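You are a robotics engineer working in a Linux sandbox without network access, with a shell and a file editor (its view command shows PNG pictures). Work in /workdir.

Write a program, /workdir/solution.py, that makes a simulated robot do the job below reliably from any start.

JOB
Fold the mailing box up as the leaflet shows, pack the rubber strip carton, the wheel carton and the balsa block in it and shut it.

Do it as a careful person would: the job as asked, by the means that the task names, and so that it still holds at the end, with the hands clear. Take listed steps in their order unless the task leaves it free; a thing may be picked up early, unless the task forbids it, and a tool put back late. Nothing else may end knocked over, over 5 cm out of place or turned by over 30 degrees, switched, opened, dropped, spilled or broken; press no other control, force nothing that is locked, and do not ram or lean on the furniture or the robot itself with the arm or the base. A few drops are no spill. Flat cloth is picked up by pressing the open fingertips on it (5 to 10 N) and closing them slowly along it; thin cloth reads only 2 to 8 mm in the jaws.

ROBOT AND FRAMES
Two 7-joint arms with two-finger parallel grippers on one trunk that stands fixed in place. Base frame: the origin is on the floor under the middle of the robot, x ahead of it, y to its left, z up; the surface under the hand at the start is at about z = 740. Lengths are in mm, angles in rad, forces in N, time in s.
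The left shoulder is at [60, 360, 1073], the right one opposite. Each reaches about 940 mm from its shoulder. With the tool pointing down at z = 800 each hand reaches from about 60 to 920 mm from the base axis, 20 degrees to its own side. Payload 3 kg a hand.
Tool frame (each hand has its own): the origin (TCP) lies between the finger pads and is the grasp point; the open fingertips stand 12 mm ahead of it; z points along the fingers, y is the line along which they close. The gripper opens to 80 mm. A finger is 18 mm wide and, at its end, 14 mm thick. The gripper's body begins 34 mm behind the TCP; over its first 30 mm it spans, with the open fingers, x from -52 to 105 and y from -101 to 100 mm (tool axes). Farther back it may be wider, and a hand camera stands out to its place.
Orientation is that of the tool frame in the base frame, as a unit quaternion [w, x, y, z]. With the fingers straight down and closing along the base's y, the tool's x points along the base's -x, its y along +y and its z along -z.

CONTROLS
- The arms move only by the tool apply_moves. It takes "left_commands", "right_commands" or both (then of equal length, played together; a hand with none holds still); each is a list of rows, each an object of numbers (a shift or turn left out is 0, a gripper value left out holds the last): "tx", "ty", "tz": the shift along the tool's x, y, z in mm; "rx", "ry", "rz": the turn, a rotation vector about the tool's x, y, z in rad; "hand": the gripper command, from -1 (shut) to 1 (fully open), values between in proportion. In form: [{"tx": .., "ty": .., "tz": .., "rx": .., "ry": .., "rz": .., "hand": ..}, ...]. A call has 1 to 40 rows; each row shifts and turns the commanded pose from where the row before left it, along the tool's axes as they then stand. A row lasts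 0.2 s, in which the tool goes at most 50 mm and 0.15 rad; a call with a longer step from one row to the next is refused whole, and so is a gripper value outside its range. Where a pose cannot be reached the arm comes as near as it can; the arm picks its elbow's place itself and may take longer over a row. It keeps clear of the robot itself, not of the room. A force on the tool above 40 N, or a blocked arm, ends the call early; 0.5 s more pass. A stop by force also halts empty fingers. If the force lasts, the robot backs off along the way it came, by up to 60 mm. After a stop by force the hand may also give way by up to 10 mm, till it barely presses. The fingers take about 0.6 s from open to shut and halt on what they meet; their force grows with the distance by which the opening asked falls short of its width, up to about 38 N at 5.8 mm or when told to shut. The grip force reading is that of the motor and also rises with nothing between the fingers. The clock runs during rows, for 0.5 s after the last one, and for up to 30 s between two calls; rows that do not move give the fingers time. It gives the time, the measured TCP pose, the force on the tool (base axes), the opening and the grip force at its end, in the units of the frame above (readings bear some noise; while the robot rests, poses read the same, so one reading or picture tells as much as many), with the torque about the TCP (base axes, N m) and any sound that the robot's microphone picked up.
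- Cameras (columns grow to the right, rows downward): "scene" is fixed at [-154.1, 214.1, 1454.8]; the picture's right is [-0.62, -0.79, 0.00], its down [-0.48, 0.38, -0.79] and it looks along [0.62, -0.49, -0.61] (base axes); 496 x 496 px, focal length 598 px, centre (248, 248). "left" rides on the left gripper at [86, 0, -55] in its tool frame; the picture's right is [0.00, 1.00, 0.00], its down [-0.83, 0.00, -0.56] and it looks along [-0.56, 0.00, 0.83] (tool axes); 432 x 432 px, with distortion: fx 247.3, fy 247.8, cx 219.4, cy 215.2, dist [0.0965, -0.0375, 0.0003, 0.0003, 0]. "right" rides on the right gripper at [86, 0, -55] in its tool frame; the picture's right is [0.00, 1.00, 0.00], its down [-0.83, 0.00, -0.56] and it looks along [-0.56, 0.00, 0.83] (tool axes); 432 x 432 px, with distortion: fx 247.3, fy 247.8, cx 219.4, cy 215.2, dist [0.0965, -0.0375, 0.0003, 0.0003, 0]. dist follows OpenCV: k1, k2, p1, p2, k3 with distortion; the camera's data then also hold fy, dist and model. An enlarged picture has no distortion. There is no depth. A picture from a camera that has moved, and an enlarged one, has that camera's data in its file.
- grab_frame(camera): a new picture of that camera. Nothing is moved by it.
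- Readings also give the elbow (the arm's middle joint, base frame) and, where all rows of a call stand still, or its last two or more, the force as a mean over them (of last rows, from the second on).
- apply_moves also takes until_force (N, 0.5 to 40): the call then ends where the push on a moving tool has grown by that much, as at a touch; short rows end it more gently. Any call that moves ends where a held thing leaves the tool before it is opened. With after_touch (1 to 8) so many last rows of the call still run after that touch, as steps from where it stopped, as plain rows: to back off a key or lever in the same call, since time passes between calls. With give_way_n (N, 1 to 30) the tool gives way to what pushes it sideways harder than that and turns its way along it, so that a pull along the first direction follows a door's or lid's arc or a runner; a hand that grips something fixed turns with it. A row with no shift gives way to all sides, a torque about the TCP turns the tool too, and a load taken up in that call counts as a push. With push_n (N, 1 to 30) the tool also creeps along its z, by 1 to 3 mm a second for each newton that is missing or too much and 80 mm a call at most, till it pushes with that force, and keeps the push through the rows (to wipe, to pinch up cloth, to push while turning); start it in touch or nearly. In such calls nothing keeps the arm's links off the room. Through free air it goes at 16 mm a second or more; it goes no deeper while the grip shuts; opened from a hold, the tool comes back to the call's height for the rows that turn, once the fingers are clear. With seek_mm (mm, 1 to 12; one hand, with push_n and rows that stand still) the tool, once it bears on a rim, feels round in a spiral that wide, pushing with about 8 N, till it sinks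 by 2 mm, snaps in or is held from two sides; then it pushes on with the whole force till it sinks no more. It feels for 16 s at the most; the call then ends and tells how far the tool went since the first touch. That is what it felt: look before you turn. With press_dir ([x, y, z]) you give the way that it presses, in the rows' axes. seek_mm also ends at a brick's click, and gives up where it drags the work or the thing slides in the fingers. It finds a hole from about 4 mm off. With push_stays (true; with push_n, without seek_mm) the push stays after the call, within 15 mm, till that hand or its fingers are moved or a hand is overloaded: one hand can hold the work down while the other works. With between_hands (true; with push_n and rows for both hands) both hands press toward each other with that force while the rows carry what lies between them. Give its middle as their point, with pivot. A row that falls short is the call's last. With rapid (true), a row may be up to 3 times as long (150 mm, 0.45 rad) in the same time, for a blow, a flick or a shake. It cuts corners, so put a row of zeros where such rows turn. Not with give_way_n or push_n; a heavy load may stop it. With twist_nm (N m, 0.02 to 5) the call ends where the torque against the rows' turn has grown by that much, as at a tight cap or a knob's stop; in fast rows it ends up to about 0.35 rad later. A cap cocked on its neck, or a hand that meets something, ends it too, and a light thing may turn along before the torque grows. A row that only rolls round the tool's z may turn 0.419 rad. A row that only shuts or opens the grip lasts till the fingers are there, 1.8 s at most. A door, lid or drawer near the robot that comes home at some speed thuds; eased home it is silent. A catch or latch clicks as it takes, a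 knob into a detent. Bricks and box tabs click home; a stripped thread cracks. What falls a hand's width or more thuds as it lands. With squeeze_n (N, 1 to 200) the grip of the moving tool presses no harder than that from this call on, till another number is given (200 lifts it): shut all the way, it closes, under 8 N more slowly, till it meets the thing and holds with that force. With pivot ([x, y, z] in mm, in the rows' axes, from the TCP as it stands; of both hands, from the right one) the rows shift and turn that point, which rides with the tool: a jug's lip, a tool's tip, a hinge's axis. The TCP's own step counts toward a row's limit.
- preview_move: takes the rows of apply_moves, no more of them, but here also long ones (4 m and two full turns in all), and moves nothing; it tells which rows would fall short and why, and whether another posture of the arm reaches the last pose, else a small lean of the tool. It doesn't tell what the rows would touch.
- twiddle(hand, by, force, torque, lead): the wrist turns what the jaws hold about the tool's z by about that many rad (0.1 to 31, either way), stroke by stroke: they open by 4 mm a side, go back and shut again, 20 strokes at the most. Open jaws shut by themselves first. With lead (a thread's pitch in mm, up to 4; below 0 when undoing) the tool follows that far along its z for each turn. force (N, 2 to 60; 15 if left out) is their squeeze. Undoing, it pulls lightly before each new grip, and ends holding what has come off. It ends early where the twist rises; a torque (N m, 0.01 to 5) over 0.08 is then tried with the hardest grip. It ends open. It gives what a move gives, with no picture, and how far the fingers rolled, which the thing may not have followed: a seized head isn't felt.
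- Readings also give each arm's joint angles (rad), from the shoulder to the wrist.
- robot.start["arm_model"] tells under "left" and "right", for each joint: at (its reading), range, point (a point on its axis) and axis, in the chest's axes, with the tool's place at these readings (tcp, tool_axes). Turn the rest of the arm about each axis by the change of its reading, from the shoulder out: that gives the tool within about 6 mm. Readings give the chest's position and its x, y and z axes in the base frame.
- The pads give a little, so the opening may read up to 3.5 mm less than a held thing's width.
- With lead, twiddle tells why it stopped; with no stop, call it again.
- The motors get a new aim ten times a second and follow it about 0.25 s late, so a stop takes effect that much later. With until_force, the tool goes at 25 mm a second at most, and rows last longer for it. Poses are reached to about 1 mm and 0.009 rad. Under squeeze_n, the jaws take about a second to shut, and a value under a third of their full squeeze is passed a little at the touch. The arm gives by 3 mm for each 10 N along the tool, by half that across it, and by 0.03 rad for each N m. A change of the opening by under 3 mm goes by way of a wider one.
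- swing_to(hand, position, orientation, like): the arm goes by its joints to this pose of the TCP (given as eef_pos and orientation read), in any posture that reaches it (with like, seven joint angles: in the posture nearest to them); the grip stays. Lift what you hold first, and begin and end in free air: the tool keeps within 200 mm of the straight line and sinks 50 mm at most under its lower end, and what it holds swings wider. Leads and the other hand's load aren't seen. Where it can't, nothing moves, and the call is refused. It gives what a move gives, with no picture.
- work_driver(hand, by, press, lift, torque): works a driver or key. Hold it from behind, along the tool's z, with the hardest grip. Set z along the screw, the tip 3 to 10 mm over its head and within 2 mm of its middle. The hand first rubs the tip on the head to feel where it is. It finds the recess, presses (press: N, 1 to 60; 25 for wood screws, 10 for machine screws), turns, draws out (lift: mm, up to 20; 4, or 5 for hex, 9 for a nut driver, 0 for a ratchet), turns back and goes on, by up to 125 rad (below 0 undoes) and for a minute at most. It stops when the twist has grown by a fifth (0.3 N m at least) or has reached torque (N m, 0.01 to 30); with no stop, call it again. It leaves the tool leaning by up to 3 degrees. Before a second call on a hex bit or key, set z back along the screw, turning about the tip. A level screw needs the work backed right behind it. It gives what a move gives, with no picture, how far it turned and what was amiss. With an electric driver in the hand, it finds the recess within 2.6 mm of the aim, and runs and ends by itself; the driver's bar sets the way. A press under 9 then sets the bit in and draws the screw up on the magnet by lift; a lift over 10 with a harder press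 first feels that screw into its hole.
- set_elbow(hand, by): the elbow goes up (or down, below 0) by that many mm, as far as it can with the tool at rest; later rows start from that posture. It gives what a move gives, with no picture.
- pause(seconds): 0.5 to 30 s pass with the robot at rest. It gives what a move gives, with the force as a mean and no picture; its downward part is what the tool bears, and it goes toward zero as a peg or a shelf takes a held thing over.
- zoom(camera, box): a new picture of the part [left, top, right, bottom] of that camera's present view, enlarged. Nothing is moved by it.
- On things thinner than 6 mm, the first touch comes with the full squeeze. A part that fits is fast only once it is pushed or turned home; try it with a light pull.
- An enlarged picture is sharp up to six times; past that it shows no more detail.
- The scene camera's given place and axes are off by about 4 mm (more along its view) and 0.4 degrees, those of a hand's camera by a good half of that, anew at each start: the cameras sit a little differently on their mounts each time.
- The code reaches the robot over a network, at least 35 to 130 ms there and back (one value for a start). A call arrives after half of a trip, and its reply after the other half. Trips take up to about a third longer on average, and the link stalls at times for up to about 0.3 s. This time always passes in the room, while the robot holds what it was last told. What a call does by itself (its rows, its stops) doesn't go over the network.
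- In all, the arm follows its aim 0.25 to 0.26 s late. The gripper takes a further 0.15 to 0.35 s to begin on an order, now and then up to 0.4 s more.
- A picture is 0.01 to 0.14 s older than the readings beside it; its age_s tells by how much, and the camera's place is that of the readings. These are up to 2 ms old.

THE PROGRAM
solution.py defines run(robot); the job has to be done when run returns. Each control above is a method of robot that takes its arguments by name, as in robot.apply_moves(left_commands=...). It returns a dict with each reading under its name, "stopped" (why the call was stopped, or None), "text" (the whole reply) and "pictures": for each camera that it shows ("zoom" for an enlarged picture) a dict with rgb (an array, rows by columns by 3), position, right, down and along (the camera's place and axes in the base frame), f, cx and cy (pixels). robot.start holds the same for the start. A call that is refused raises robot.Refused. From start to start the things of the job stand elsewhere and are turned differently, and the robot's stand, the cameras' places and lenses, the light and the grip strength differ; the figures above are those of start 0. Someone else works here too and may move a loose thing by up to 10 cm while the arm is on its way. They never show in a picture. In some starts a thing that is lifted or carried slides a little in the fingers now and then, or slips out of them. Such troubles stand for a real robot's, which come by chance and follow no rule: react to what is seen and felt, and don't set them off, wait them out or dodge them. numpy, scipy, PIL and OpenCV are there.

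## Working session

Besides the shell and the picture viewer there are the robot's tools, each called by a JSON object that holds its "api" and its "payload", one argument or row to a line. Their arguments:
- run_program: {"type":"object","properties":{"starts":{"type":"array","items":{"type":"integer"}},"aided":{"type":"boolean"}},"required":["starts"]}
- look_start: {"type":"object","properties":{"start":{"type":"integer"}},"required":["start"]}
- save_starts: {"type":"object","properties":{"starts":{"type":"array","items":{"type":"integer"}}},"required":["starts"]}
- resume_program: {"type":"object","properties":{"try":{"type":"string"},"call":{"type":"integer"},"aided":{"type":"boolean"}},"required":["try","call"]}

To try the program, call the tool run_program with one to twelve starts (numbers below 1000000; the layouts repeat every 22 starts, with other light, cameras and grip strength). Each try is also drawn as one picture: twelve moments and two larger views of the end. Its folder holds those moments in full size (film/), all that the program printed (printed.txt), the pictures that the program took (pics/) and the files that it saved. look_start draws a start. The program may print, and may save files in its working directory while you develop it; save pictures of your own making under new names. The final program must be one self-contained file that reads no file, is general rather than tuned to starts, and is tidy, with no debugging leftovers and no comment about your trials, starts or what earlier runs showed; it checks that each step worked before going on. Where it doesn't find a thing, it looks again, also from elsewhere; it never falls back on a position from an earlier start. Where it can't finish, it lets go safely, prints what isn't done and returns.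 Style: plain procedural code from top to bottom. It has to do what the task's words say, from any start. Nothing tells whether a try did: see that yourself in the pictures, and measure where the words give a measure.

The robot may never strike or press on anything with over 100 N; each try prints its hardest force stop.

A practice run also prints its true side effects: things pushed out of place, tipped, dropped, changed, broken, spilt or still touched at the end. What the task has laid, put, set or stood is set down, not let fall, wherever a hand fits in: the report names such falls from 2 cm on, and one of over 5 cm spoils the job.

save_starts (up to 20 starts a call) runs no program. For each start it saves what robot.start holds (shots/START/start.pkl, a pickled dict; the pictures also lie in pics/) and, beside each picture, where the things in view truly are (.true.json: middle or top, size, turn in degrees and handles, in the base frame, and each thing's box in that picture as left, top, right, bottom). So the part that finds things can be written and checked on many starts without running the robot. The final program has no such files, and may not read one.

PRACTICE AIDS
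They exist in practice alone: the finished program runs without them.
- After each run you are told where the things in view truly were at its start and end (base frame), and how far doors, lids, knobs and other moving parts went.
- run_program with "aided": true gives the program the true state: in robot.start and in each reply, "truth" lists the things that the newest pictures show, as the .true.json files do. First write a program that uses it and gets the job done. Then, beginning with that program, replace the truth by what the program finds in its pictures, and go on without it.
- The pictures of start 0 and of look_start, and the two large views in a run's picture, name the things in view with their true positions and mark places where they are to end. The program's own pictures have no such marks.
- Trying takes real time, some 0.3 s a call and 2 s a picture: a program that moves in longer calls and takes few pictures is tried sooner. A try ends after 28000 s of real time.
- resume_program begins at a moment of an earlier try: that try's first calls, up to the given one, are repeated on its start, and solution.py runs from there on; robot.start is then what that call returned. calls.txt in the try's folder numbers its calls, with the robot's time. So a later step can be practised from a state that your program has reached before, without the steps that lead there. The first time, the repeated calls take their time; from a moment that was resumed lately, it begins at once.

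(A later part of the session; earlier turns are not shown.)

```bash
cd /workdir/dev; cat lib0.py; cat arm.py
```

```text
import numpy as np, json, cv2
from scipy.spatial.transform import Rotation as Rot
from PIL import Image
np.set_printoptions(precision=1, suppress=True, linewidth=160)
G = {}
def rv(v): return Rot.from_rotvec(v).as_matrix()
def Rz(d): return rv([0,0,np.radians(d)])
def Rx(d): return rv([np.radians(d),0,0])
def Ry(d): return rv([0,np.radians(d),0])
def V(*a): return np.array(a,float)
DOWN = np.diag([-1.,1,-1])
def note(r):
    G['last']=r
    for l in r.get('text','').split('\n'):
        if any(k in l for k in ('click','sound','heard','thud','crack','microphone')): print('  SOUND',r.get('t'),l[:150])
    if 'left_eef_pos' in r or 'right_eef_pos' in r: G['r'] = {**G.get('r',{}), **r}
    if r.get('truth'):
        for t in r['truth']: G.setdefault('T',{})[t['name'].replace('mailing box ','')] = t
    return r
def meas(h):
    r=G['r']; q=r[h+'_orientation']
    return np.array(r[h+'_eef_pos'],float), Rot.from_quat([q[1],q[2],q[3],q[0]]).as_matrix()
def force(h): return np.array(G['r'][h+'_ft_force'],float)
def init(robot):
    G.clear(); G['robot']=robot; note(robot.start)
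    if 'left_eef_pos' not in robot.start or 'right_eef_pos' not in robot.start: note(robot.pause(seconds=0.5))
    G['cmd']={h:meas(h) for h in ('left','right')}
def rows_between(a,b,n):
    out=[]; w=Rot.from_matrix(a[1].T@b[1]).as_rotvec()/n; R=a[1]; d=(b[0]-a[0])/n
    for i in range(n):
        t=R.T@d; out.append(dict(tx=float(t[0]),ty=float(t[1]),tz=float(t[2]),rx=float(w[0]),ry=float(w[1]),rz=float(w[2]))); R=R@rv(w)
    return out
def nsteps(a,b,step,turn):
    return max(1,int(np.ceil(max(np.linalg.norm(b[0]-a[0])/step, np.linalg.norm(Rot.from_matrix(a[1].T@b[1]).as_rotvec())/turn))))
def move(step=45,turn=0.14,grip=None,tail=0,**kw):
    """left=[(p,R),...], right=[...] in the base frame"""
    paths={h:kw.pop(h) for h in ('left','right') if h in kw}
    paths={h:([p] if isinstance(p,tuple) else p) for h,p in paths.items()}
    cur={h:G['cmd'][h] for h in paths}; rows={h:[] for h in paths}
    guard(paths)
    for i in range(max(len(p) for p in paths.values())):
        tg={h:p[min(i,len(p)-1)] for h,p in paths.items()}
        n=max(nsteps(cur[h],tg[h],step,turn) for h in paths)
        for h in paths: rows[h]+=rows_between(cur[h],tg[h],n); cur[h]=tg[h]
    for h in paths:
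        rows[h]+=[dict(tx=0.0) for _ in range(tail)]
        if grip is not None:
            g=grip.get(h) if isinstance(grip,dict) else grip
            if g is not None: rows[h][0]['hand']=float(g/40-1)
    N=len(next(iter(rows.values())))
    for i in range(0,N,40):
        r=note(G['robot'].apply_moves(**{h+'_commands':rows[h][i:i+40] for h in rows},**kw))
        short=[h for h in paths if h+' hand out of reach' in r['text']]
        if short:
            G['short']=[l for l in r['text'].split('\n') if 'hand out of reach' in l]
            if not G.get('quiet'): print('  short:',G['short'])
            for h in paths: G['cmd'][h]=meas(h) if h in short else cur[h]
            return r
        if r['stopped']:
            if not kw.get('until_force'): print('  stopped:',r['stopped'])
            for h in paths: G['cmd'][h]=meas(h)
            return r
    for h in paths: G['cmd'][h]=cur[h]
    return r
def grip(h,w,**kw):
    return note(G['robot'].apply_moves(**{h+'_commands':[dict(hand=float(w/40-1))]},**kw))
def frame(c): return note(G['robot'].grab_frame(camera=c))['pictures'][c]
def zoom(c,b): return note(G['robot'].zoom(camera=c,box=[int(x) for x in b]))['pictures']['zoom']
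def true_box():
    b=G['T']['mailing box']; a=b['yaw']
    G['B']=(V(b['centre'][0],b['centre'][1],740),Rz(a)); return G['B']
def W(p,R=None):
    o,Q=G['B']
    return o+Q@np.array(p,float) if R is None else (o+Q@np.array(p,float),Q@R)
def inbox(p):
    o,Q=G['B']; return Q.T@(np.array(p,float)-o)
def project(pic,P):
    d=np.asarray(P,float)-pic['position']; z=d@pic['along']; x=d@pic['right']/z; y=d@pic['down']/z
    if pic.get('dist') is not None:
        k1,k2,p1,p2,k3=pic['dist']; r2=x*x+y*y; s=1+k1*r2+k2*r2**2+k3*r2**3
        x,y=x*s+2*p1*x*y+p2*(r2+2*x*x), y*s+p1*(r2+2*y*y)+2*p2*x*y
    return np.stack([pic['cx']+pic['f']*x,pic['cy']+pic.get('fy',pic['f'])*y],-1)
def st(h,tag=''):
    p,R=meas(h); r=G['r']
    e=G['B'][1].T@(p-G['cmd'][h][0]); ea=np.degrees(Rot.from_matrix(R@G['cmd'][h][1].T).as_rotvec())
    print(f"{tag} {h[0]} p={inbox(p)} F={G['B'][1].T@force(h)} w={r[h+'_grip_width']}", r.get("sound",""))
SHORT={'left side':'LS','right side':'RS','left front ear':'LFE','right front ear':'RFE','left back ear':'LBE','right back ear':'RBE','front wall':'FW','wall top':'WT','inner wall':'IW','back wall':'BW','lid':'LID','left lid wing':'LW','right lid wing':'RW','lid flap':'FL'}
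def ang(tag=''):
    T={t['name'].replace('mailing box ',''):t for t in G['last'].get('truth',[])}
    s=' '.join(f"{SHORT[k]}={T[k]['now']:.0f}" for k in SHORT if k in T and abs(T[k]["now"])>0.6)
    b=T.get('mailing box')
    print('   ',tag,s, (f"box {inbox(b['centre'])} yaw {b['yaw']} tilt {b['tilt']}" if b else ''))
def touch_down(h,f=3,depth=15,**kw):
    p,R=G['cmd'][h]; return move(**{h:(p-V(0,0,depth),R)},step=2,until_force=f,**kw)
def hold(h,f=15):
    R=G['cmd'][h][1]
    r=note(G['robot'].apply_moves(**{h+'_commands':[dict(tx=0)]*5},push_n=f,push_stays=True,press_dir=[float(x) for x in R.T@V(0,0,-1)]))
    G['cmd'][h]=(meas(h)[0]-V(0,0,f/3.3),R); return r
def fold_pose(o,u,side,phi,pt,w=0.0,ref='mid'):
    """tool pose in a crease's frame: o on the crease at table level, u outward, camera toward side*(z x u); pt=(u,z) of the reference point"""
    z=V(0,0,1); f=np.radians(phi)
    a=np.sin(f)*u-np.cos(f)*z; b=np.cos(f)*u+np.sin(f)*z
    x=side*np.cross(z,u); R=np.column_stack([x,np.cross(a,x),a])
    p=o+pt[0]*u+pt[1]*z-12.3*a
    if ref=='inner': p=p+b*w/2
    if ref=='outer': p=p-b*w/2
    return W(p,R)
def look(h,cam,target,up=(0,0,1),flip=False):
    """pose that puts the hand camera at cam looking at target (box frame)"""
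    al=np.array(target,float)-cam; al/=np.linalg.norm(al)
    dn=np.array(up,float); dn=dn-al*(dn@al); dn/=np.linalg.norm(dn)
    rt=np.cross(dn,al)
    C=np.column_stack([[0,1,0],[-.827,0,-.562],[-.562,0,.827]])
    R=Rot.from_matrix(np.column_stack([rt,dn,al])@C.T).as_matrix()
    return W(np.array(cam)-R@V(86,0,-55),R)
def watch(c,P,half=60):
    pic=G.get('pic_'+c)
    if c!='scene':
        p,R=meas(c); pic=dict(position=p+R@V(86,0,-55),right=R@V(0,1,0),down=R@V(-.827,0,-.562),along=R@V(-.562,0,.827),f=247.3,cx=219.4,cy=215.2); n=432
    else: pic=G['robot'].start['pictures']['scene']; n=496
    u,v=np.clip(project(pic,W(P)),half,n-half); return zoom(c,[u-half,v-half,u+half,v+half])
def tilt_of(h,u):
    a=meas(h)[1][:,2]; return np.degrees(np.arcsin(a@(G['B'][1]@u)))
def rebox():
    T={t['name']:t for t in G['last'].get('truth',[])}
    if 'mailing box' not in T: print('NO BOX'); return
    b=T['mailing box']; c=V(*b['centre'][:2]); a=np.radians(b['yaw'])
    if 'mailing box lid' in T and abs(T['mailing box lid']['now'])<5 and abs(T.get('mailing box back wall',{'now':0})['now'])<5:
        v=V(*T['mailing box lid']['centre'][:2])-c; a=np.arctan2(v[1],v[0])-np.pi/2
    G['B']=(V(c[0],c[1],740),Rz(np.degrees(a)))
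def grab_hold(h,xy,R,w=0,f=22):
    """press a fingertip pair on the card"""
    low=12.3*abs(R[2,2])+9*abs(R[2,0])+3
    move(**{h:W((xy[0],xy[1],low+40),R)},grip=w); move(**{h:W((xy[0],xy[1],low+4),R)})
    move(**{h:W((xy[0],xy[1],low-2),R)},step=1.5); hold(h,f)
def lift_edge(h,o,u,side,L,w=0,pen=6.5,top=65,show=False):
    P=lambda *a,**k: fold_pose(o,u,side,*a,**k)
    off=13.3 if w==0 else -w/2
    move(**{h:P(0,(L+off+5,50))},grip=w); move(**{h:P(0,(L+off+5,4))})
    move(**{h:[P(0,(L+off+5,-0.7)),P(0,(L+off-pen+2,-0.7))]},step=1.6)
    if show: st(h,'edge')
    def at(a):
        t=np.radians(a); return P(0,(L*np.cos(t)+off-np.interp(a,[0,15,40,60],[pen,pen,3,1]),L*np.sin(t)-np.interp(a,[0,20,45,65],[0.7,0.7,7,18])))
    for A in ([(0,3,6,10),(15,20,25),(35,45),(55,top)] if show else [(0,3,6,10,15,20,25,35,45,55,top)]):
        move(**{h:[at(a) for a in A]},step=4)
        if show: st(h,A[-1]); ang()
    move(**{h:P(0,(L+off+3,26))},step=20); move(**{h:P(0,(L+off+3,70))}); ang('lifted')
import numpy as np
from scipy.spatial.transform import Rotation as Rot
SIDE={'left':1,'right':-1}
DH=[(0,0,0),(0,0,-90),(0,316,90),(82.5,0,90),(-82.5,384,-90),(0,0,90),(88,0,90)]
LOW=np.array([-2.86,-1.72,-2.86,0.1,-2.86,-0.57,-3.64]); HIGH=np.array([2.86,1.72,2.86,3.03,2.86,3.12,2.07])
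SGN=np.array([1,1,1,-1,1,-1,1.])
BALLS=np.array([(2,0,0,-60,58),(2,0,0,-110,60),(2,82,60,0,56),(2,82,20,0,56),
(3,0,0,20,56),(3,0,0,60,56),(3,-82,100,0,58),(3,-82,60,0,56),
(4,0,30,0,52),(4,0,80,0,50),(4,0,0,-220,56),(4,0,45,-180,45),(4,0,75,-135,34),(4,0,85,-90,33),(4,0,90,-50,34),(4,0,-10,0,52),
(5,88,36,0,46),(5,88,0,0,46),(5,88,-20,0,45),(5,44,0,0,48),(6,0,0,75,46)]
+[(7,0,y,z,25) for y in (-81,-49,-16,16,49,81) for z in (-58,-80)]+[(7,-38,0,-60,19),(7,-38,0,-76,19),(7,86,0,-58,22),(7,60,0,-72,14),(7,38,0,-85,14),(7,0,0,0,16),(7,0,0,-22,22)],float)
def links(h,q):
    """frames of the seven links and the tool; the left arm is the right one's mirror image"""
    T=np.eye(4); T[:3,3]=(60,-360,1073); out=[]
    for (a,d,al),t in zip(DH,q*SGN+[0,0,0,0,0,np.pi,0]):
        ca,sa,c,s=(al==0)*1.,al/90,np.cos(t),np.sin(t)
        T=T@np.array([[c,-s,0,a],[s*ca,c*ca,-sa,-d*sa],[s*sa,c*sa,ca,d*ca],[0,0,0,1]]); out.append(T)
    out.append(T@np.array([[-1,0,0,0],[0,-1,0,0],[0,0,1,207.],[0,0,0,1]])); out=np.array(out)
    if h=='left': out[:,1,:]*=-1; out[7,:3,1]*=-1
    return out
def balls(h,q):
    F=links(h,q)[BALLS[:,0].astype(int)]
    return np.c_[np.einsum('nij,nj->ni',F[:,:3,:3],BALLS[:,1:4])+F[:,:3,3],BALLS[:,4]]
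def gap(a,b): return (np.linalg.norm(a[:,None,:3]-b[None,:,:3],axis=2)-a[:,None,3]-b[None,:,3]).min()
def rotvec(M):
    w=np.array([M[2,1]-M[1,2],M[0,2]-M[2,0],M[1,0]-M[0,1]])/2; s=np.linalg.norm(w)
    return w if s<1e-9 else w/s*np.arctan2(s,(np.trace(M)-1)/2)
def swivel(h,F):
    s,e,w=F[0,:3,3],F[3,:3,3],F[5,:3,3]; a=(w-s)/np.linalg.norm(w-s)
    out=np.cross([0,0,1],a)*SIDE[h]; out/=np.linalg.norm(out); up=np.cross(a,out)*SIDE[h]
    return np.degrees(np.arctan2((e-s)@out,(e-s)@up))
def ik(h,q,pose,sw=None,n=60):
    q=np.array(q,float)
    for i in range(n):
        F=links(h,q); e=np.r_[(pose[0]-F[7,:3,3])/1000,rotvec(pose[1]@F[7,:3,:3].T)]
        ds=0 if sw is None else np.radians(sw-swivel(h,F))
        err=np.linalg.norm(e[:3])*1000+np.linalg.norm(e[3:])*200
        if err<0.5 and abs(ds)<0.02: break
        A=F[:7,:3,2]*SGN[:,None]*-SIDE[h]
        J=np.r_[np.cross(A,F[7,:3,3]-F[:7,:3,3]).T/1000,A.T]
        k=min(1,0.05/max(np.linalg.norm(e[:3]),1e-9),0.2/max(np.linalg.norm(e[3:]),1e-9))
        P=J.T@np.linalg.inv(J@J.T+1e-4*np.eye(6)); dq=P@(e*k)
        if sw is not None:
            a=F[5,:3,3]-F[0,:3,3]; a/=np.linalg.norm(a); r=F[3,:3,3]-F[0,:3,3]; t=np.cross(a,r)*-SIDE[h]
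            g=np.r_[np.cross(A[:3],r)@t/(t@t),0,0,0,0]; nl=g-P@J@g
            dq+=nl*np.clip(ds,-0.15,0.15)/max(g@nl,0.02)
        q=np.clip(q+dq,LOW,HIGH)
    return q,err
```

```bash
cd /workdir/dev; cat lib1.py
```

```text
S=lambda a:np.sin(np.radians(a)); C=lambda a:np.cos(np.radians(a))
TIP=12.3
def wait(s): return note(G['robot'].pause(seconds=s))
def tipat(x,y,z,R):
    """TCP pose whose fingertip middle is at x,y,z (box frame)"""
    return W(V(x,y,z)-TIP*R[:,2],R)
def lowest(R,w=0): return 9*abs(R[2,0])+(13.3+w/2)*abs(R[2,1])
def press(h,x,y,R,f=26,z=3,w=0):
    z0=z+lowest(R,w)
    move(**{h:[tipat(x,y,z0+60,R),tipat(x,y,z0+5,R)]},grip=w)
    move(**{h:[tipat(x,y,z0-1,R),tipat(x,y,z0-f/3.2,R)]},step=2.2); st(h,'press')
def rise(h,dz=60):
    p,R=G['cmd'][h]; move(**{h:[(p+V(0,0,12),R),(p+V(0,0,dz),R)]})
def edge_pose(o,u,R,uu,z):
    """fingertips upright, their face toward the crease at uu from it"""
    off=13.3*abs(R[:,1]@u)+9*abs(R[:,0]@u)
    p=o+u*(uu+off); return tipat(p[0],p[1],z,R)
def fold_path(o,u,R,L,A):
    out=[]
    for a in A:
        if a<=90: out.append(edge_pose(o,u,R,L*C(a)+1.5*S(a)-np.interp(a,[0,40,60,90],[6,6,3,2]),max(-0.5,L*S(a)-np.interp(a,[0,8,40,60,90],[0,6.5,7,10,11]))))
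        else:
            r=L-11; out.append(edge_pose(o,u,R,r*C(a)-0.5*S(a),1.5+r*S(a)+0.5*C(a)))
    return out
def lift(h,o,u,R,L,top=58):
    P=lambda uu,z: edge_pose(o,u,R,uu,z)
    move(**{h:[P(L+6,70),P(L+6,4)]},grip=0)
    move(**{h:[P(L+5,-1),P(L-6,-1)]},step=2); st(h,'edge')
    move(**{h:[P(L*C(a)-8.5,L*S(a)-1) for a in (0,4,8,14,20,26,32)]},step=6); st(h,'up'); ang()
    move(**{h:[P(L+6,L*S(32)),P(L+8,4)]},step=12)
    move(**{h:[P(L+6,-0.5),P(L-4,-0.5)]},step=3.5); ang('rest')
    move(**{h:fold_path(o,u,R,L,[a for a in (8,14,20,26,32,40,48,58,70,82,95,110,122,134) if a<top]+[top])},step=8); st(h,'top'); ang()
    move(**{h:[P(L+4,L*S(min(top,90))-6),P(L+4,75)]},step=25); ang('rest')
def crease(h,o,u,R,L,top=137,stay=5):
    P=lambda uu,z: edge_pose(o,u,R,uu,z)
    move(**{h:[P(L+8,70),P(L+8,6)]})
    move(**{h:fold_path(o,u,R,L,(18,30,42,56,72,90,106,122,top))},step=14); st(h,'top'); ang()
    wait(stay)
    move(**{h:fold_path(o,u,R,L,(115,90,65))+[P(L*C(65)+5,80)]},step=30); ang('rest')
def ear(h,s,e,R,sig=80,top=138,stay=4):
    up=V(s*C(sig),0,S(sig)); n=V(-s*S(sig),0,C(sig)); y=V(0,e,0)
    def at(a,gap=0,dz=0):
        d=y*C(a)+n*S(a); m=y*S(a)-n*C(a); m[2]=0; m/=np.linalg.norm(m)
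        p=V(96.5*s,75.6*e,1.5)+43*up+33*d
        off=V(0,0,0)+13.3*R[:,1]*np.clip(3*(R[:,1]@m),-1,1)+9*R[:,0]*np.clip(3*(R[:,0]@m),-1,1)
        q=p+off+m*(1.5+gap); return tipat(q[0],q[1],p[2]-16+dz,R)
    move(**{h:[at(0,8,50),at(0,8)]})
    move(**{h:[at(a) for a in (0,20,40,60,80,100,120,top)]},step=22); st(h,'ear'); ang()
    wait(stay)
    move(**{h:[at(a) for a in (110,85,62)]+[at(62,0,50)]},step=40); ang('rest')
def drag(dx,dy,dyaw):
    R=Rz(-90)@DOWN; Q=Rz(90)@DOWN
    pl=lambda z:tipat(0,200,z,R); pr=lambda z:tipat(0,-50,z,Q)
    move(left=pl(120),right=pr(120),grip=0); move(left=pl(8),right=pr(8)); move(left=pl(0.5),right=pr(0.5),step=2)
    st('left'); st('right')
    o,M=G['B']; L=[];Rr=[]
    for t in np.linspace(0,1,9)[1:]:
        G['B']=(o+t*V(dx,dy,0),Rz(t*dyaw)@M); L.append(pl(0.5)); Rr.append(pr(0.5))
    move(left=L,right=Rr,step=20); st('left'); st('right'); ang()
    move(left=pl(100),right=pr(100))
def overview(h='left'):
    R=Rz(-90 if h=='left' else 90)@DOWN
    move(**{h:W((0,-40 if h=='right' else 200,330),Rx(-10 if h=='left' else -25)@R)}); frame(h); rebox(); print(len(G['last']['truth']),'things'); ang()
Q0=np.array([-1.33,0.47,1.51,2.56,-0.77,0.7,-0.77])
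def lean(az,t): return Rz(az-90)@Rx(-t)@Rz(-90)@DOWN
def face(az): return Rz(az-180)@DOWN
def joints(h): return np.array(G['r'][h+'_joint angles'])
def swing(h,pose,sw=45):
    q,err=ik(h,Q0,pose,sw,150); x=Rot.from_matrix(pose[1]).as_quat(); t=G['r']['t']
    r=note(G['robot'].swing_to(hand=h,position=pose[0].tolist(),orientation=[x[3],x[0],x[1],x[2]],like=q.tolist())); G['cmd'][h]=pose
    print('swing',h,round(err,1),'took',round(r['t']-t,1),r['stopped'],joints(h)-q)
def state(tag=''):
    print('  #',tag,'t',G['r']['t'],'swivel',[round(swivel(h,links(h,joints(h)))) for h in SIDE],'gap',round(gap(balls('left',joints('left')),balls('right',joints('right')))))
def relocate(h,x,y,yaw,s=-1,at=0):
    R=face(-90 if h=='right' else 90)
    move(**{h:[tipat(101*s,at,80,R)]},grip=45); move(**{h:tipat(101*s,at,18,R)}); grip(h,0); st(h,'pinch'); ang()
    G['B']=(W((4.5*s,0,0)),G['B'][1])
    o,M=G['B']; a=np.degrees(np.arctan2(M[1,0],M[0,0])); P=[]
    for t in np.linspace(0,1,5)[1:]:
        G['B']=(o+t*(V(x,y,740)-o),Rz(a+t*(yaw-a))); P.append(tipat(96.5*s,at,18,R))
    move(**{h:P},step=25,turn=0.08); ang('moved'); grip(h,45); move(**{h:tipat(96.5*s,at,80,R)}); ang('let go')
def press(h,x,y,R,f=26,z=3,w=0):
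    z0=z+lowest(R,w)
    move(**{h:[tipat(x,y,z0+60,R),tipat(x,y,z0+4,R)]},grip=w)
    move(**{h:[tipat(x,y,z0-1,R),tipat(x,y,z0-f/3.3,R)]},step=2.2)
    if force(h)[2]<f-3:
        p=G['cmd'][h][0]; move(**{h:(p-V(0,0,min(5,(f-force(h)[2])/3)),R)},step=2.2)
    st(h,'press')
def fold_up(h,o,u,R,L,top=137,stay=5):
    P=lambda uu,z: edge_pose(o,u,R,uu,z)
    move(**{h:[P(L+6,70),P(L+6,4)]},grip=0)
    move(**{h:[P(L+5,-1),P(L-4,-1)]},step=2); st(h,'edge')
    e=(inbox(meas(h)[0])-o)@u-13.3-L; f=(G['B'][1].T@force(h))@u
    print('edge off by',round(e,1),'f',round(f,1)); o=o+u*e
    move(**{h:[P(L*C(a)-8.5,L*S(a)-1) for a in (0,4,8,14,20,26,32)]},step=6); st(h,'up'); ang()
    move(**{h:[P(L+4,L*S(32)),P(L+6,4)]},step=12)
    move(**{h:[P(L+4,-0.5),P(L-5,-0.5)]},step=3.5); ang('rest')
    o=o-u*3
    move(**{h:fold_path(o,u,R,L,[a for a in (8,14,20,26,32,40,48,58,70,82,95,110,122,134) if a<top-3]+[top])},step=10); st(h,'top'); ang()
    if stay: wait(stay)
    move(**{h:fold_path(o,u,R,L,[a for a in (115,90,65) if a<top])+[P(L*C(45)+5,L*S(45)),P(L*C(45)+5,80)]},step=30); ang('rest')
def take_wall(h,s,y,R,sig=75):
    x=s*(96.5+25*C(sig))
    move(**{h:[tipat(x,y,85,R)]},grip=45); move(**{h:tipat(x,y,23,R)}); grip(h,0); st(h,'pinch')
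    G['B']=(W((x-96.5*s,0,0)),G['B'][1])
def carry(h,s,y,R,X,Y,yaw,z=23):
    o,M=G['B']; a=np.degrees(np.arctan2(M[1,0],M[0,0])); P=[]
    for t in np.linspace(0,1,5)[1:]:
        G['B']=(o+t*(V(X,Y,740)-o),Rz(a+t*(yaw-a))); P.append(tipat(96.5*s,y,z,R))
    move(**{h:P},step=25,turn=0.08); ang('moved')
def roll_pose(x,R,psi,r,push=2):
    c=V(np.interp(psi,[-90,0,90],[-79,-74.3,-72.3]),np.interp(psi,[-90,0,90],[50,51.2,46.5]))
    p=c+r*V(C(psi),-S(psi))+(1.5-push)*V(S(psi),C(psi))
    return tipat(x,p[0]+9*np.sign(psi),p[1],R)

def between(a,b,t): return a[0]+t*(b[0]-a[0]), a[1]@rv(t*Rot.from_matrix(a[1].T@b[1]).as_rotvec())
def guard(paths):
    q={h:joints(h) for h in SIDE}; cur=dict(G['cmd']); low=999
    for i in range(max(len(p) for p in paths.values())):
        tg={h:p[min(i,len(p)-1)] for h,p in paths.items()}
        n=max(nsteps(cur[h],tg[h],25,0.15) for h in paths)
        for k in range(1,n+1):
            for h in paths: q[h]=ik(h,q[h],between(cur[h],tg[h],k/n))[0]
            low=min(low,gap(balls('left',q['left']),balls('right',q['right'])))
        cur.update(tg)
    if low<25: print('  gap',round(low))
    if low<G.get('mingap',8): raise RuntimeError('hands too close')
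def chain(fw,wt,iw,r):
    """point r along the inner wall: (outward of the front crease, height)"""
    return V(0,1.5)+45*V(C(fw),S(fw))+6.7*V(C(fw+wt),S(fw+wt))+r*V(C(fw+wt+iw),S(fw+wt+iw))
def jaw(x,u,z,w,t=0,corner=1,cam=180):
    """closing along the box's y, leaning outward by t; the inner finger's corner (1 far, 0 gap side) at u outward of the front crease"""
    R=Rx(t)@face(cam); d=Rx(t)@V(0,1,0); p=V(x,-79-u,z)-d*(w/2+13.3*corner)
    return tipat(*p,R)
def fold_up(h,o,u,R,L,top=137,stay=5):
    P=lambda uu,z: edge_pose(o,u,R,uu,z)
    move(**{h:[P(L+7,70),P(L+7,5)]},grip=0)
    dz=inbox(meas(h)[0])[2]-TIP-5; z0=0.9-dz
    move(**{h:[P(L+6,z0),P(L-4,z0)]},step=2); st(h,'edge')
    e=(inbox(meas(h)[0])-o)@u-(13.3*abs(R[:,1]@u)+9*abs(R[:,0]@u))-L; f=(G['B'][1].T@force(h))@u
    print('edge off by',round(e,1),'f',round(f,1),'dz',round(dz,1)); o=o+u*e
    move(**{h:[P(L*C(a)-5,L*S(a)+z0) for a in (0,4,8,14,20,26,33,40)]},step=6); st(h,'up'); ang()
    move(**{h:[P(L+4,L*S(32)),P(L+6,4)]},step=12)
    move(**{h:[P(L+4,z0),P(L-2,z0)]},step=3); ang('rest')
    o=o-u*3
    move(**{h:fold_path(o,u,R,L,[a for a in (14,20,26,32,40,48,58,70,82,95,110,122,134) if a<top-3]+[top])},step=10); st(h,'top'); ang()
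    if stay: wait(stay)
    move(**{h:fold_path(o,u,R,L,[a for a in (115,90,65) if a<top])+[P(L*C(45)+5,L*S(45)),P(L*C(45)+5,80)]},step=30); ang('rest')
def press(h,x,y,R,f=24,z=3,w=0):
    z0=z+lowest(R,w)
    move(**{h:[tipat(x,y,z0+60,R),tipat(x,y,z0+4,R)]},grip=w)
    e=meas(h)[0]-G['cmd'][h][0]
    move(**{h:(G['cmd'][h][0]-e-V(0,0,6),R if 0 else G['cmd'][h][1])},step=1.3)
    for i in range(4):
        d=f-force(h)[2]
        if abs(d)<3: break
        p,Q=G['cmd'][h]; move(**{h:(p-V(0,0,np.clip(d/3.2,-6,6)),Q)},step=1.6)
    st(h,'press')
def fold_up(h,o,u,R,L,top=137,stay=5):
    P=lambda uu,z: edge_pose(o,u,R,uu,z)
    move(**{h:[P(L+7,70),P(L+7,5)]},grip=0)
    dz=inbox(meas(h)[0])[2]-TIP-5; z0=0.9-dz
    move(**{h:[P(L+6,z0),P(L-4,z0)]},step=2); st(h,'edge')
    e=(inbox(meas(h)[0])-o)@u-(13.3*abs(R[:,1]@u)+9*abs(R[:,0]@u))-L; f=(G['B'][1].T@force(h))@u
    print('edge off by',round(e,1),'f',round(f,1),'dz',round(dz,1)); o=o+u*e
    move(**{h:[P(L*C(a)-3.5,L*S(a)+z0) for a in (0,4,8,14,20,26,33,40)]},step=6); st(h,'up'); ang()
    move(**{h:[P(L+4,L*S(32)),P(L+6,4)]},step=12)
    move(**{h:[P(L+4,z0),P(L-2,z0)]},step=3); ang('rest')
    o=o-u*2
    move(**{h:fold_path(o,u,R,L,[a for a in (14,20,26,32,40,48,58,70,82,95,110,122,134) if a<top-3]+[top])},step=10); st(h,'top'); ang()
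    if stay: wait(stay)
    move(**{h:fold_path(o,u,R,L,[a for a in (115,90,65) if a<top])+[P(L*C(45)+5,L*S(45)),P(L*C(45)+5,80)]},step=30); ang('rest')
```

```bash
cd /workdir/dev; cat e8.py; echo ------; cat e12.py; echo ------; cat e13.py; echo -----; cat e14.py
```

```text
def run(robot):
    init(robot); G['B']=(V(555,170,740),Rz(-5.6))
    RL=lean(90,25); RR=face(-90)
    swing('right',tipat(-160,-120,120,RR)); swing('left',W((0,200,330),Rx(-25)@face(90)))
    frame('left'); state()
    press('left',55,45,Ry(-14)@RL); state()
    fold_up('right',V(-96.5,-50,0),V(-1,0,0),RR,45); rebox(); state()
    rise('left'); move(left=tipat(0,160,120,RL)); relocate('right',490,120,0); state()
    move(right=tipat(160,-55,80,RR),grip=0)
    press('left',-55,45,Ry(14)@RL); state()
    fold_up('right',V(96.5,-50,0),V(1,0,0),RR,45); rebox(); state()
    rise('left'); press('left',0,250,RL); rebox()
    for s,e in ((1,1),(-1,1),(-1,-1),(1,-1)): ear('right',s,e,RR); state()
    rise('left'); move(right=W((-60,-200,150),RR)); overview()
------
def run(robot):
    init(robot); G['B']=(V(490,165,740),Rz(0)); h='right'; X=-5
    L=95.5; P=lambda u,z,w=0,t=0,c=1: jaw(X,u,z,w,t,c)
    move(**{h:[P(L+6,1.4),P(L-4,1.4)]},step=2); st(h,'edge')
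    e=-inbox(meas(h)[0])[1]-79-13.3-L; r=L+e-51.7
    A=[(0,0,0),(2,1,1),(5,2,1),(9,3,2),(16,5,4),(28,9,7),(42,13,10),(54,16,12)]
    E=[chain(*a,r) for a in A]; pen=[4,4,4,3.5,3,2.5,2,2]
    move(**{h:[P(p[0]-k,p[1]-0.5) for p,k in list(zip(E,pen))]},step=9)
    move(**{h:[P(E[6][0],E[6][1]-4),P(E[5][0],E[5][1]-5),P(L+2,E[4][1]),P(L+2,16)]},step=20)
    move(**{h:[P(p[0]-2,p[1]-11) for p in E[4:]]},step=14); st(h,'2nd'); ang()
    p=E[-1]; grip(h,44); st(h,'open'); ang()
    for a,t in (((77,20,10,34),4),((81,35,13,33),4),((83,52,16,32),0),((85,66,22,32),0),((86,76,30,32),-4)):
        p=chain(*a); move(**{h:P(p[0],p[1],44,t)},step=8); st(h,a); ang()
    for u,z in ((-24,34),(-26,27),(-27,18),(-27,6)):
        move(**{h:P(u,z,44,0,0)},step=6); st(h,z); ang()
    r=move(**{h:P(-3,6,0,0,0)},grip=0,step=2,tail=3); st(h,'shut'); ang()
    grip(h,30); move(**{h:P(-18,60,30,0,0)}); ang('rest')
    move(**{h:P(-3,52,0,0,0)},grip=0,tail=3)
    for z in (42,52): move(**{h:P(-3,z,0,0,0)},step=2); st(h,z); ang()
    rise(h)
    move(right=W((-30,-230,150),face(180))); grip('left',45); rise('left',100); ang('free'); overview()
------
def rep(tag):
    T={t['name'].replace('mailing box ',''):t for t in G['last'].get('truth',[])}
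    st('right',tag); print('     ',[T[k]['now'] for k in ('front wall','wall top','inner wall','right side') if k in T],G['r']['right_grasp_force'],inbox(T['mailing box']['centre']),T['mailing box']['tilt'])
def run(robot):
    init(robot); G['B']=(V(490,165,740),Rz(0)); h='right'; X=-5
    frame('right'); rep('start')
    P=lambda y,z,t=0: tipat(X,y,z,Rx(t)@face(180))
    move(**{h:P(-76,5.5)},squeeze_n=5,tail=4); rep('5N')
    move(**{h:P(-76,5.5)},squeeze_n=200,grip=0,tail=4); rep('200N')
    for t in (8,-4,8,-4): move(**{h:P(-76,5.5,t)},turn=0.06); rep(('tilt',t))
    grip(h,30); rep('open')
-----
def run(robot):
    init(robot); frame('left'); rebox(); G['B']=(G['B'][0],Rz(0)); h='right'; print(G['B'][0])
    RH=face(-90)
    move(right=tipat(25,148,110,RH),grip=80); press(h,25,148,RH,w=80); state()
    fold_up('left',V(-92,243,0),V(-1,0,0),face(90),37.5,top=112); state(); st(h)
    move(left=[tipat(-120,330,90,face(90)),tipat(-35,330,90,face(90))])
    fold_up('left',V(-35,272,0),V(0,1,0),face(90),38); state()
    move(left=[tipat(-35,330,90,face(90)),tipat(140,330,90,face(90))])
    rise(h); press(h,-25,148,RH,w=80)
    fold_up('left',V(92,243,0),V(1,0,0),face(90),37.5,top=112); state()
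    rise(h,100); move(right=W((0,-150,200),face(-90))); overview()
```

```bash
cd /workdir; ls runs/036_start9 runs/037_start9 runs/036_start9/pics; cat runs/037_start9/printed.txt | head -50; sed -n 120,150p runs/036_start9/calls.txt | cut -c1-160
```

```text
runs/036_start9:
calls.txt
film
film.png
pics
printed.txt
solution.py

runs/036_start9/pics:
161_right.json
161_right.png
170_left.json
170_left.png

runs/037_start9:
calls.txt
film
film.png
pics
printed.txt
solution.py
[503. -63. 740.]
press r p=[ 25.1 149.   15.1] F=[-4.6 -6.3 24.1] w=79.6 
  #  t 237.5 swivel [43, 26] gap 51
  stopped: stopped in row 6 (left hand): the force on the tool passed its limit at 40 N (the readings are from after the stop); the commanded pose is now the measured one
edge l p=[-148.8  243.    12.4] F=[-0.2  1.2  0.7] w=13.8 
edge off by 6.0 f 0.2 dz 1.9
  stopped: stopped in row 1 (left hand): the force on the tool passed its limit at 40 N (the readings are from after the stop); the commanded pose is now the measured one
up l p=[-148.5  243.3   12.6] F=[ 1.2  0.7 -0.8] w=6.1 
     LS=90 RS=89 LBE=81 RBE=80 FW=89 WT=86 IW=93 box [2. 2. 1.] yaw 0.0 tilt 0
  stopped: stopped in row 4 (left hand): the force on the tool passed its limit at 40 N (the readings are from after the stop); the commanded pose is now the measured one
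    rest LS=90 RS=89 LBE=81 RBE=80 FW=89 WT=86 IW=93 box [2. 2. 1.] yaw 0.0 tilt 0
top l p=[-98.9 242.9  38. ] F=[-0.2  0.5  0. ] w=6.1 
     LS=90 RS=89 LBE=81 RBE=80 FW=89 WT=86 IW=93 LW=1 box [3. 1. 1.] yaw -1.0 tilt 0
    rest LS=90 RS=89 LBE=81 RBE=80 FW=89 WT=86 IW=93 LW=1 box [3. 1. 1.] yaw -1.0 tilt 0
  #  t 254.3 swivel [40, 26] gap 56
 r p=[ 26.1 149.2  15.5] F=[-0.2 -0.3  0.5] w=79.6 
edge l p=[-34.2 314.1  13.6] F=[ 1.1 -0.6  0.1] w=0.0 
edge off by -4.9 f -0.6 dz -0.7
up l p=[-33.9 301.2  37.7] F=[-0.3 -0.1  0.5] w=0.0 
     LS=90 RS=89 LBE=81 RBE=80 FW=89 WT=86 IW=93 LW=1 box [ 5. -9.  1.] yaw -1.0 tilt 0
    rest LS=90 RS=89 LBE=81 RBE=80 FW=89 WT=86 IW=93 LW=1 box [ 5. -9.  1.] yaw -1.0 tilt 0
  gap 24
top l p=[-34.8 253.1  30.7] F=[ 0.3 -0.2  0.7] w=0.0 
     LS=90 RS=89 LBE=81 RBE=80 FW=89 WT=86 IW=93 LW=1 box [  6. -14.   1.] yaw 0.0 tilt 0
    rest LS=90 RS=89 LBE=81 RBE=80 FW=89 WT=86 IW=93 LW=1 box [  6. -14.   1.] yaw 0.0 tilt 0
  #  t 274.4 swivel [43, 26] gap 67
press r p=[-24.1 149.   15. ] F=[-5.5 -5.7 23.1] w=79.7 
edge l p=[145.6 245.   13.9] F=[16.2  3.3  0.1] w=0.0 
edge off by 2.8 f 16.2 dz 0.8
up l p=[137.  244.2  38.1] F=[7.4 3.  0.4] w=0.0 
     LS=90 RS=89 LFE=90 LBE=81 RBE=80 IW=93 LW=1 RW=41 box [  8. -12.   2.] yaw 1.0 tilt 0
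    rest LS=90 RS=89 LFE=90 LBE=81 RBE=80 IW=93 LW=1 RW=17 box [  8. -12.   2.] yaw 1.0 tilt 0
  gap 24
top l p=[ 98.3 241.5  38. ] F=[ 5.7 -0.3 -0.4] w=0.0 
     LS=90 RS=89 LFE=90 LBE=81 RBE=80 IW=93 LW=1 RW=118 box [  8. -12.   2.] yaw 1.0 tilt 0
    rest LS=90 RS=89 LFE=90 LBE=81 RBE=80 IW=93 LW=1 RW=68 box [  8. -12.   2.] yaw 1.0 tilt 0
  #  t 303.0 swivel [50, 24] gap 38
16 things
     LS=90 RS=89 LFE=90 LBE=81 RBE=80 FW=89 WT=86 IW=93 box [0. 0. 1.] yaw 1.0 tilt 0
120 214.0 s apply_moves
121 215.0 s apply_moves
122 216.1 s apply_moves
123 218.3 s apply_moves
124 219.5 s apply_moves
125 220.6 s apply_moves
126 220.7 s grab_frame
127 221.4 s apply_moves
128 222.4 s apply_moves
129 223.6 s apply_moves
130 224.9 s apply_moves
131 226.1 s apply_moves
132 227.2 s apply_moves
133 229.6 s swing_to
134 229.7 s grab_frame
135 231.4 s apply_moves
136 232.6 s apply_moves
137 234.6 s apply_moves
138 235.5 s apply_moves
139 237.2 s apply_moves
140 239.2 s apply_moves
141 241.3 s apply_moves
142 242.7 s apply_moves
143 244.0 s apply_moves
144 247.2 s apply_moves
145 252.8 s pause
146 254.5 s apply_moves
147 255.9 s apply_moves
148 257.1 s apply_moves
149 258.7 s apply_moves
150 261.0 s apply_moves
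```

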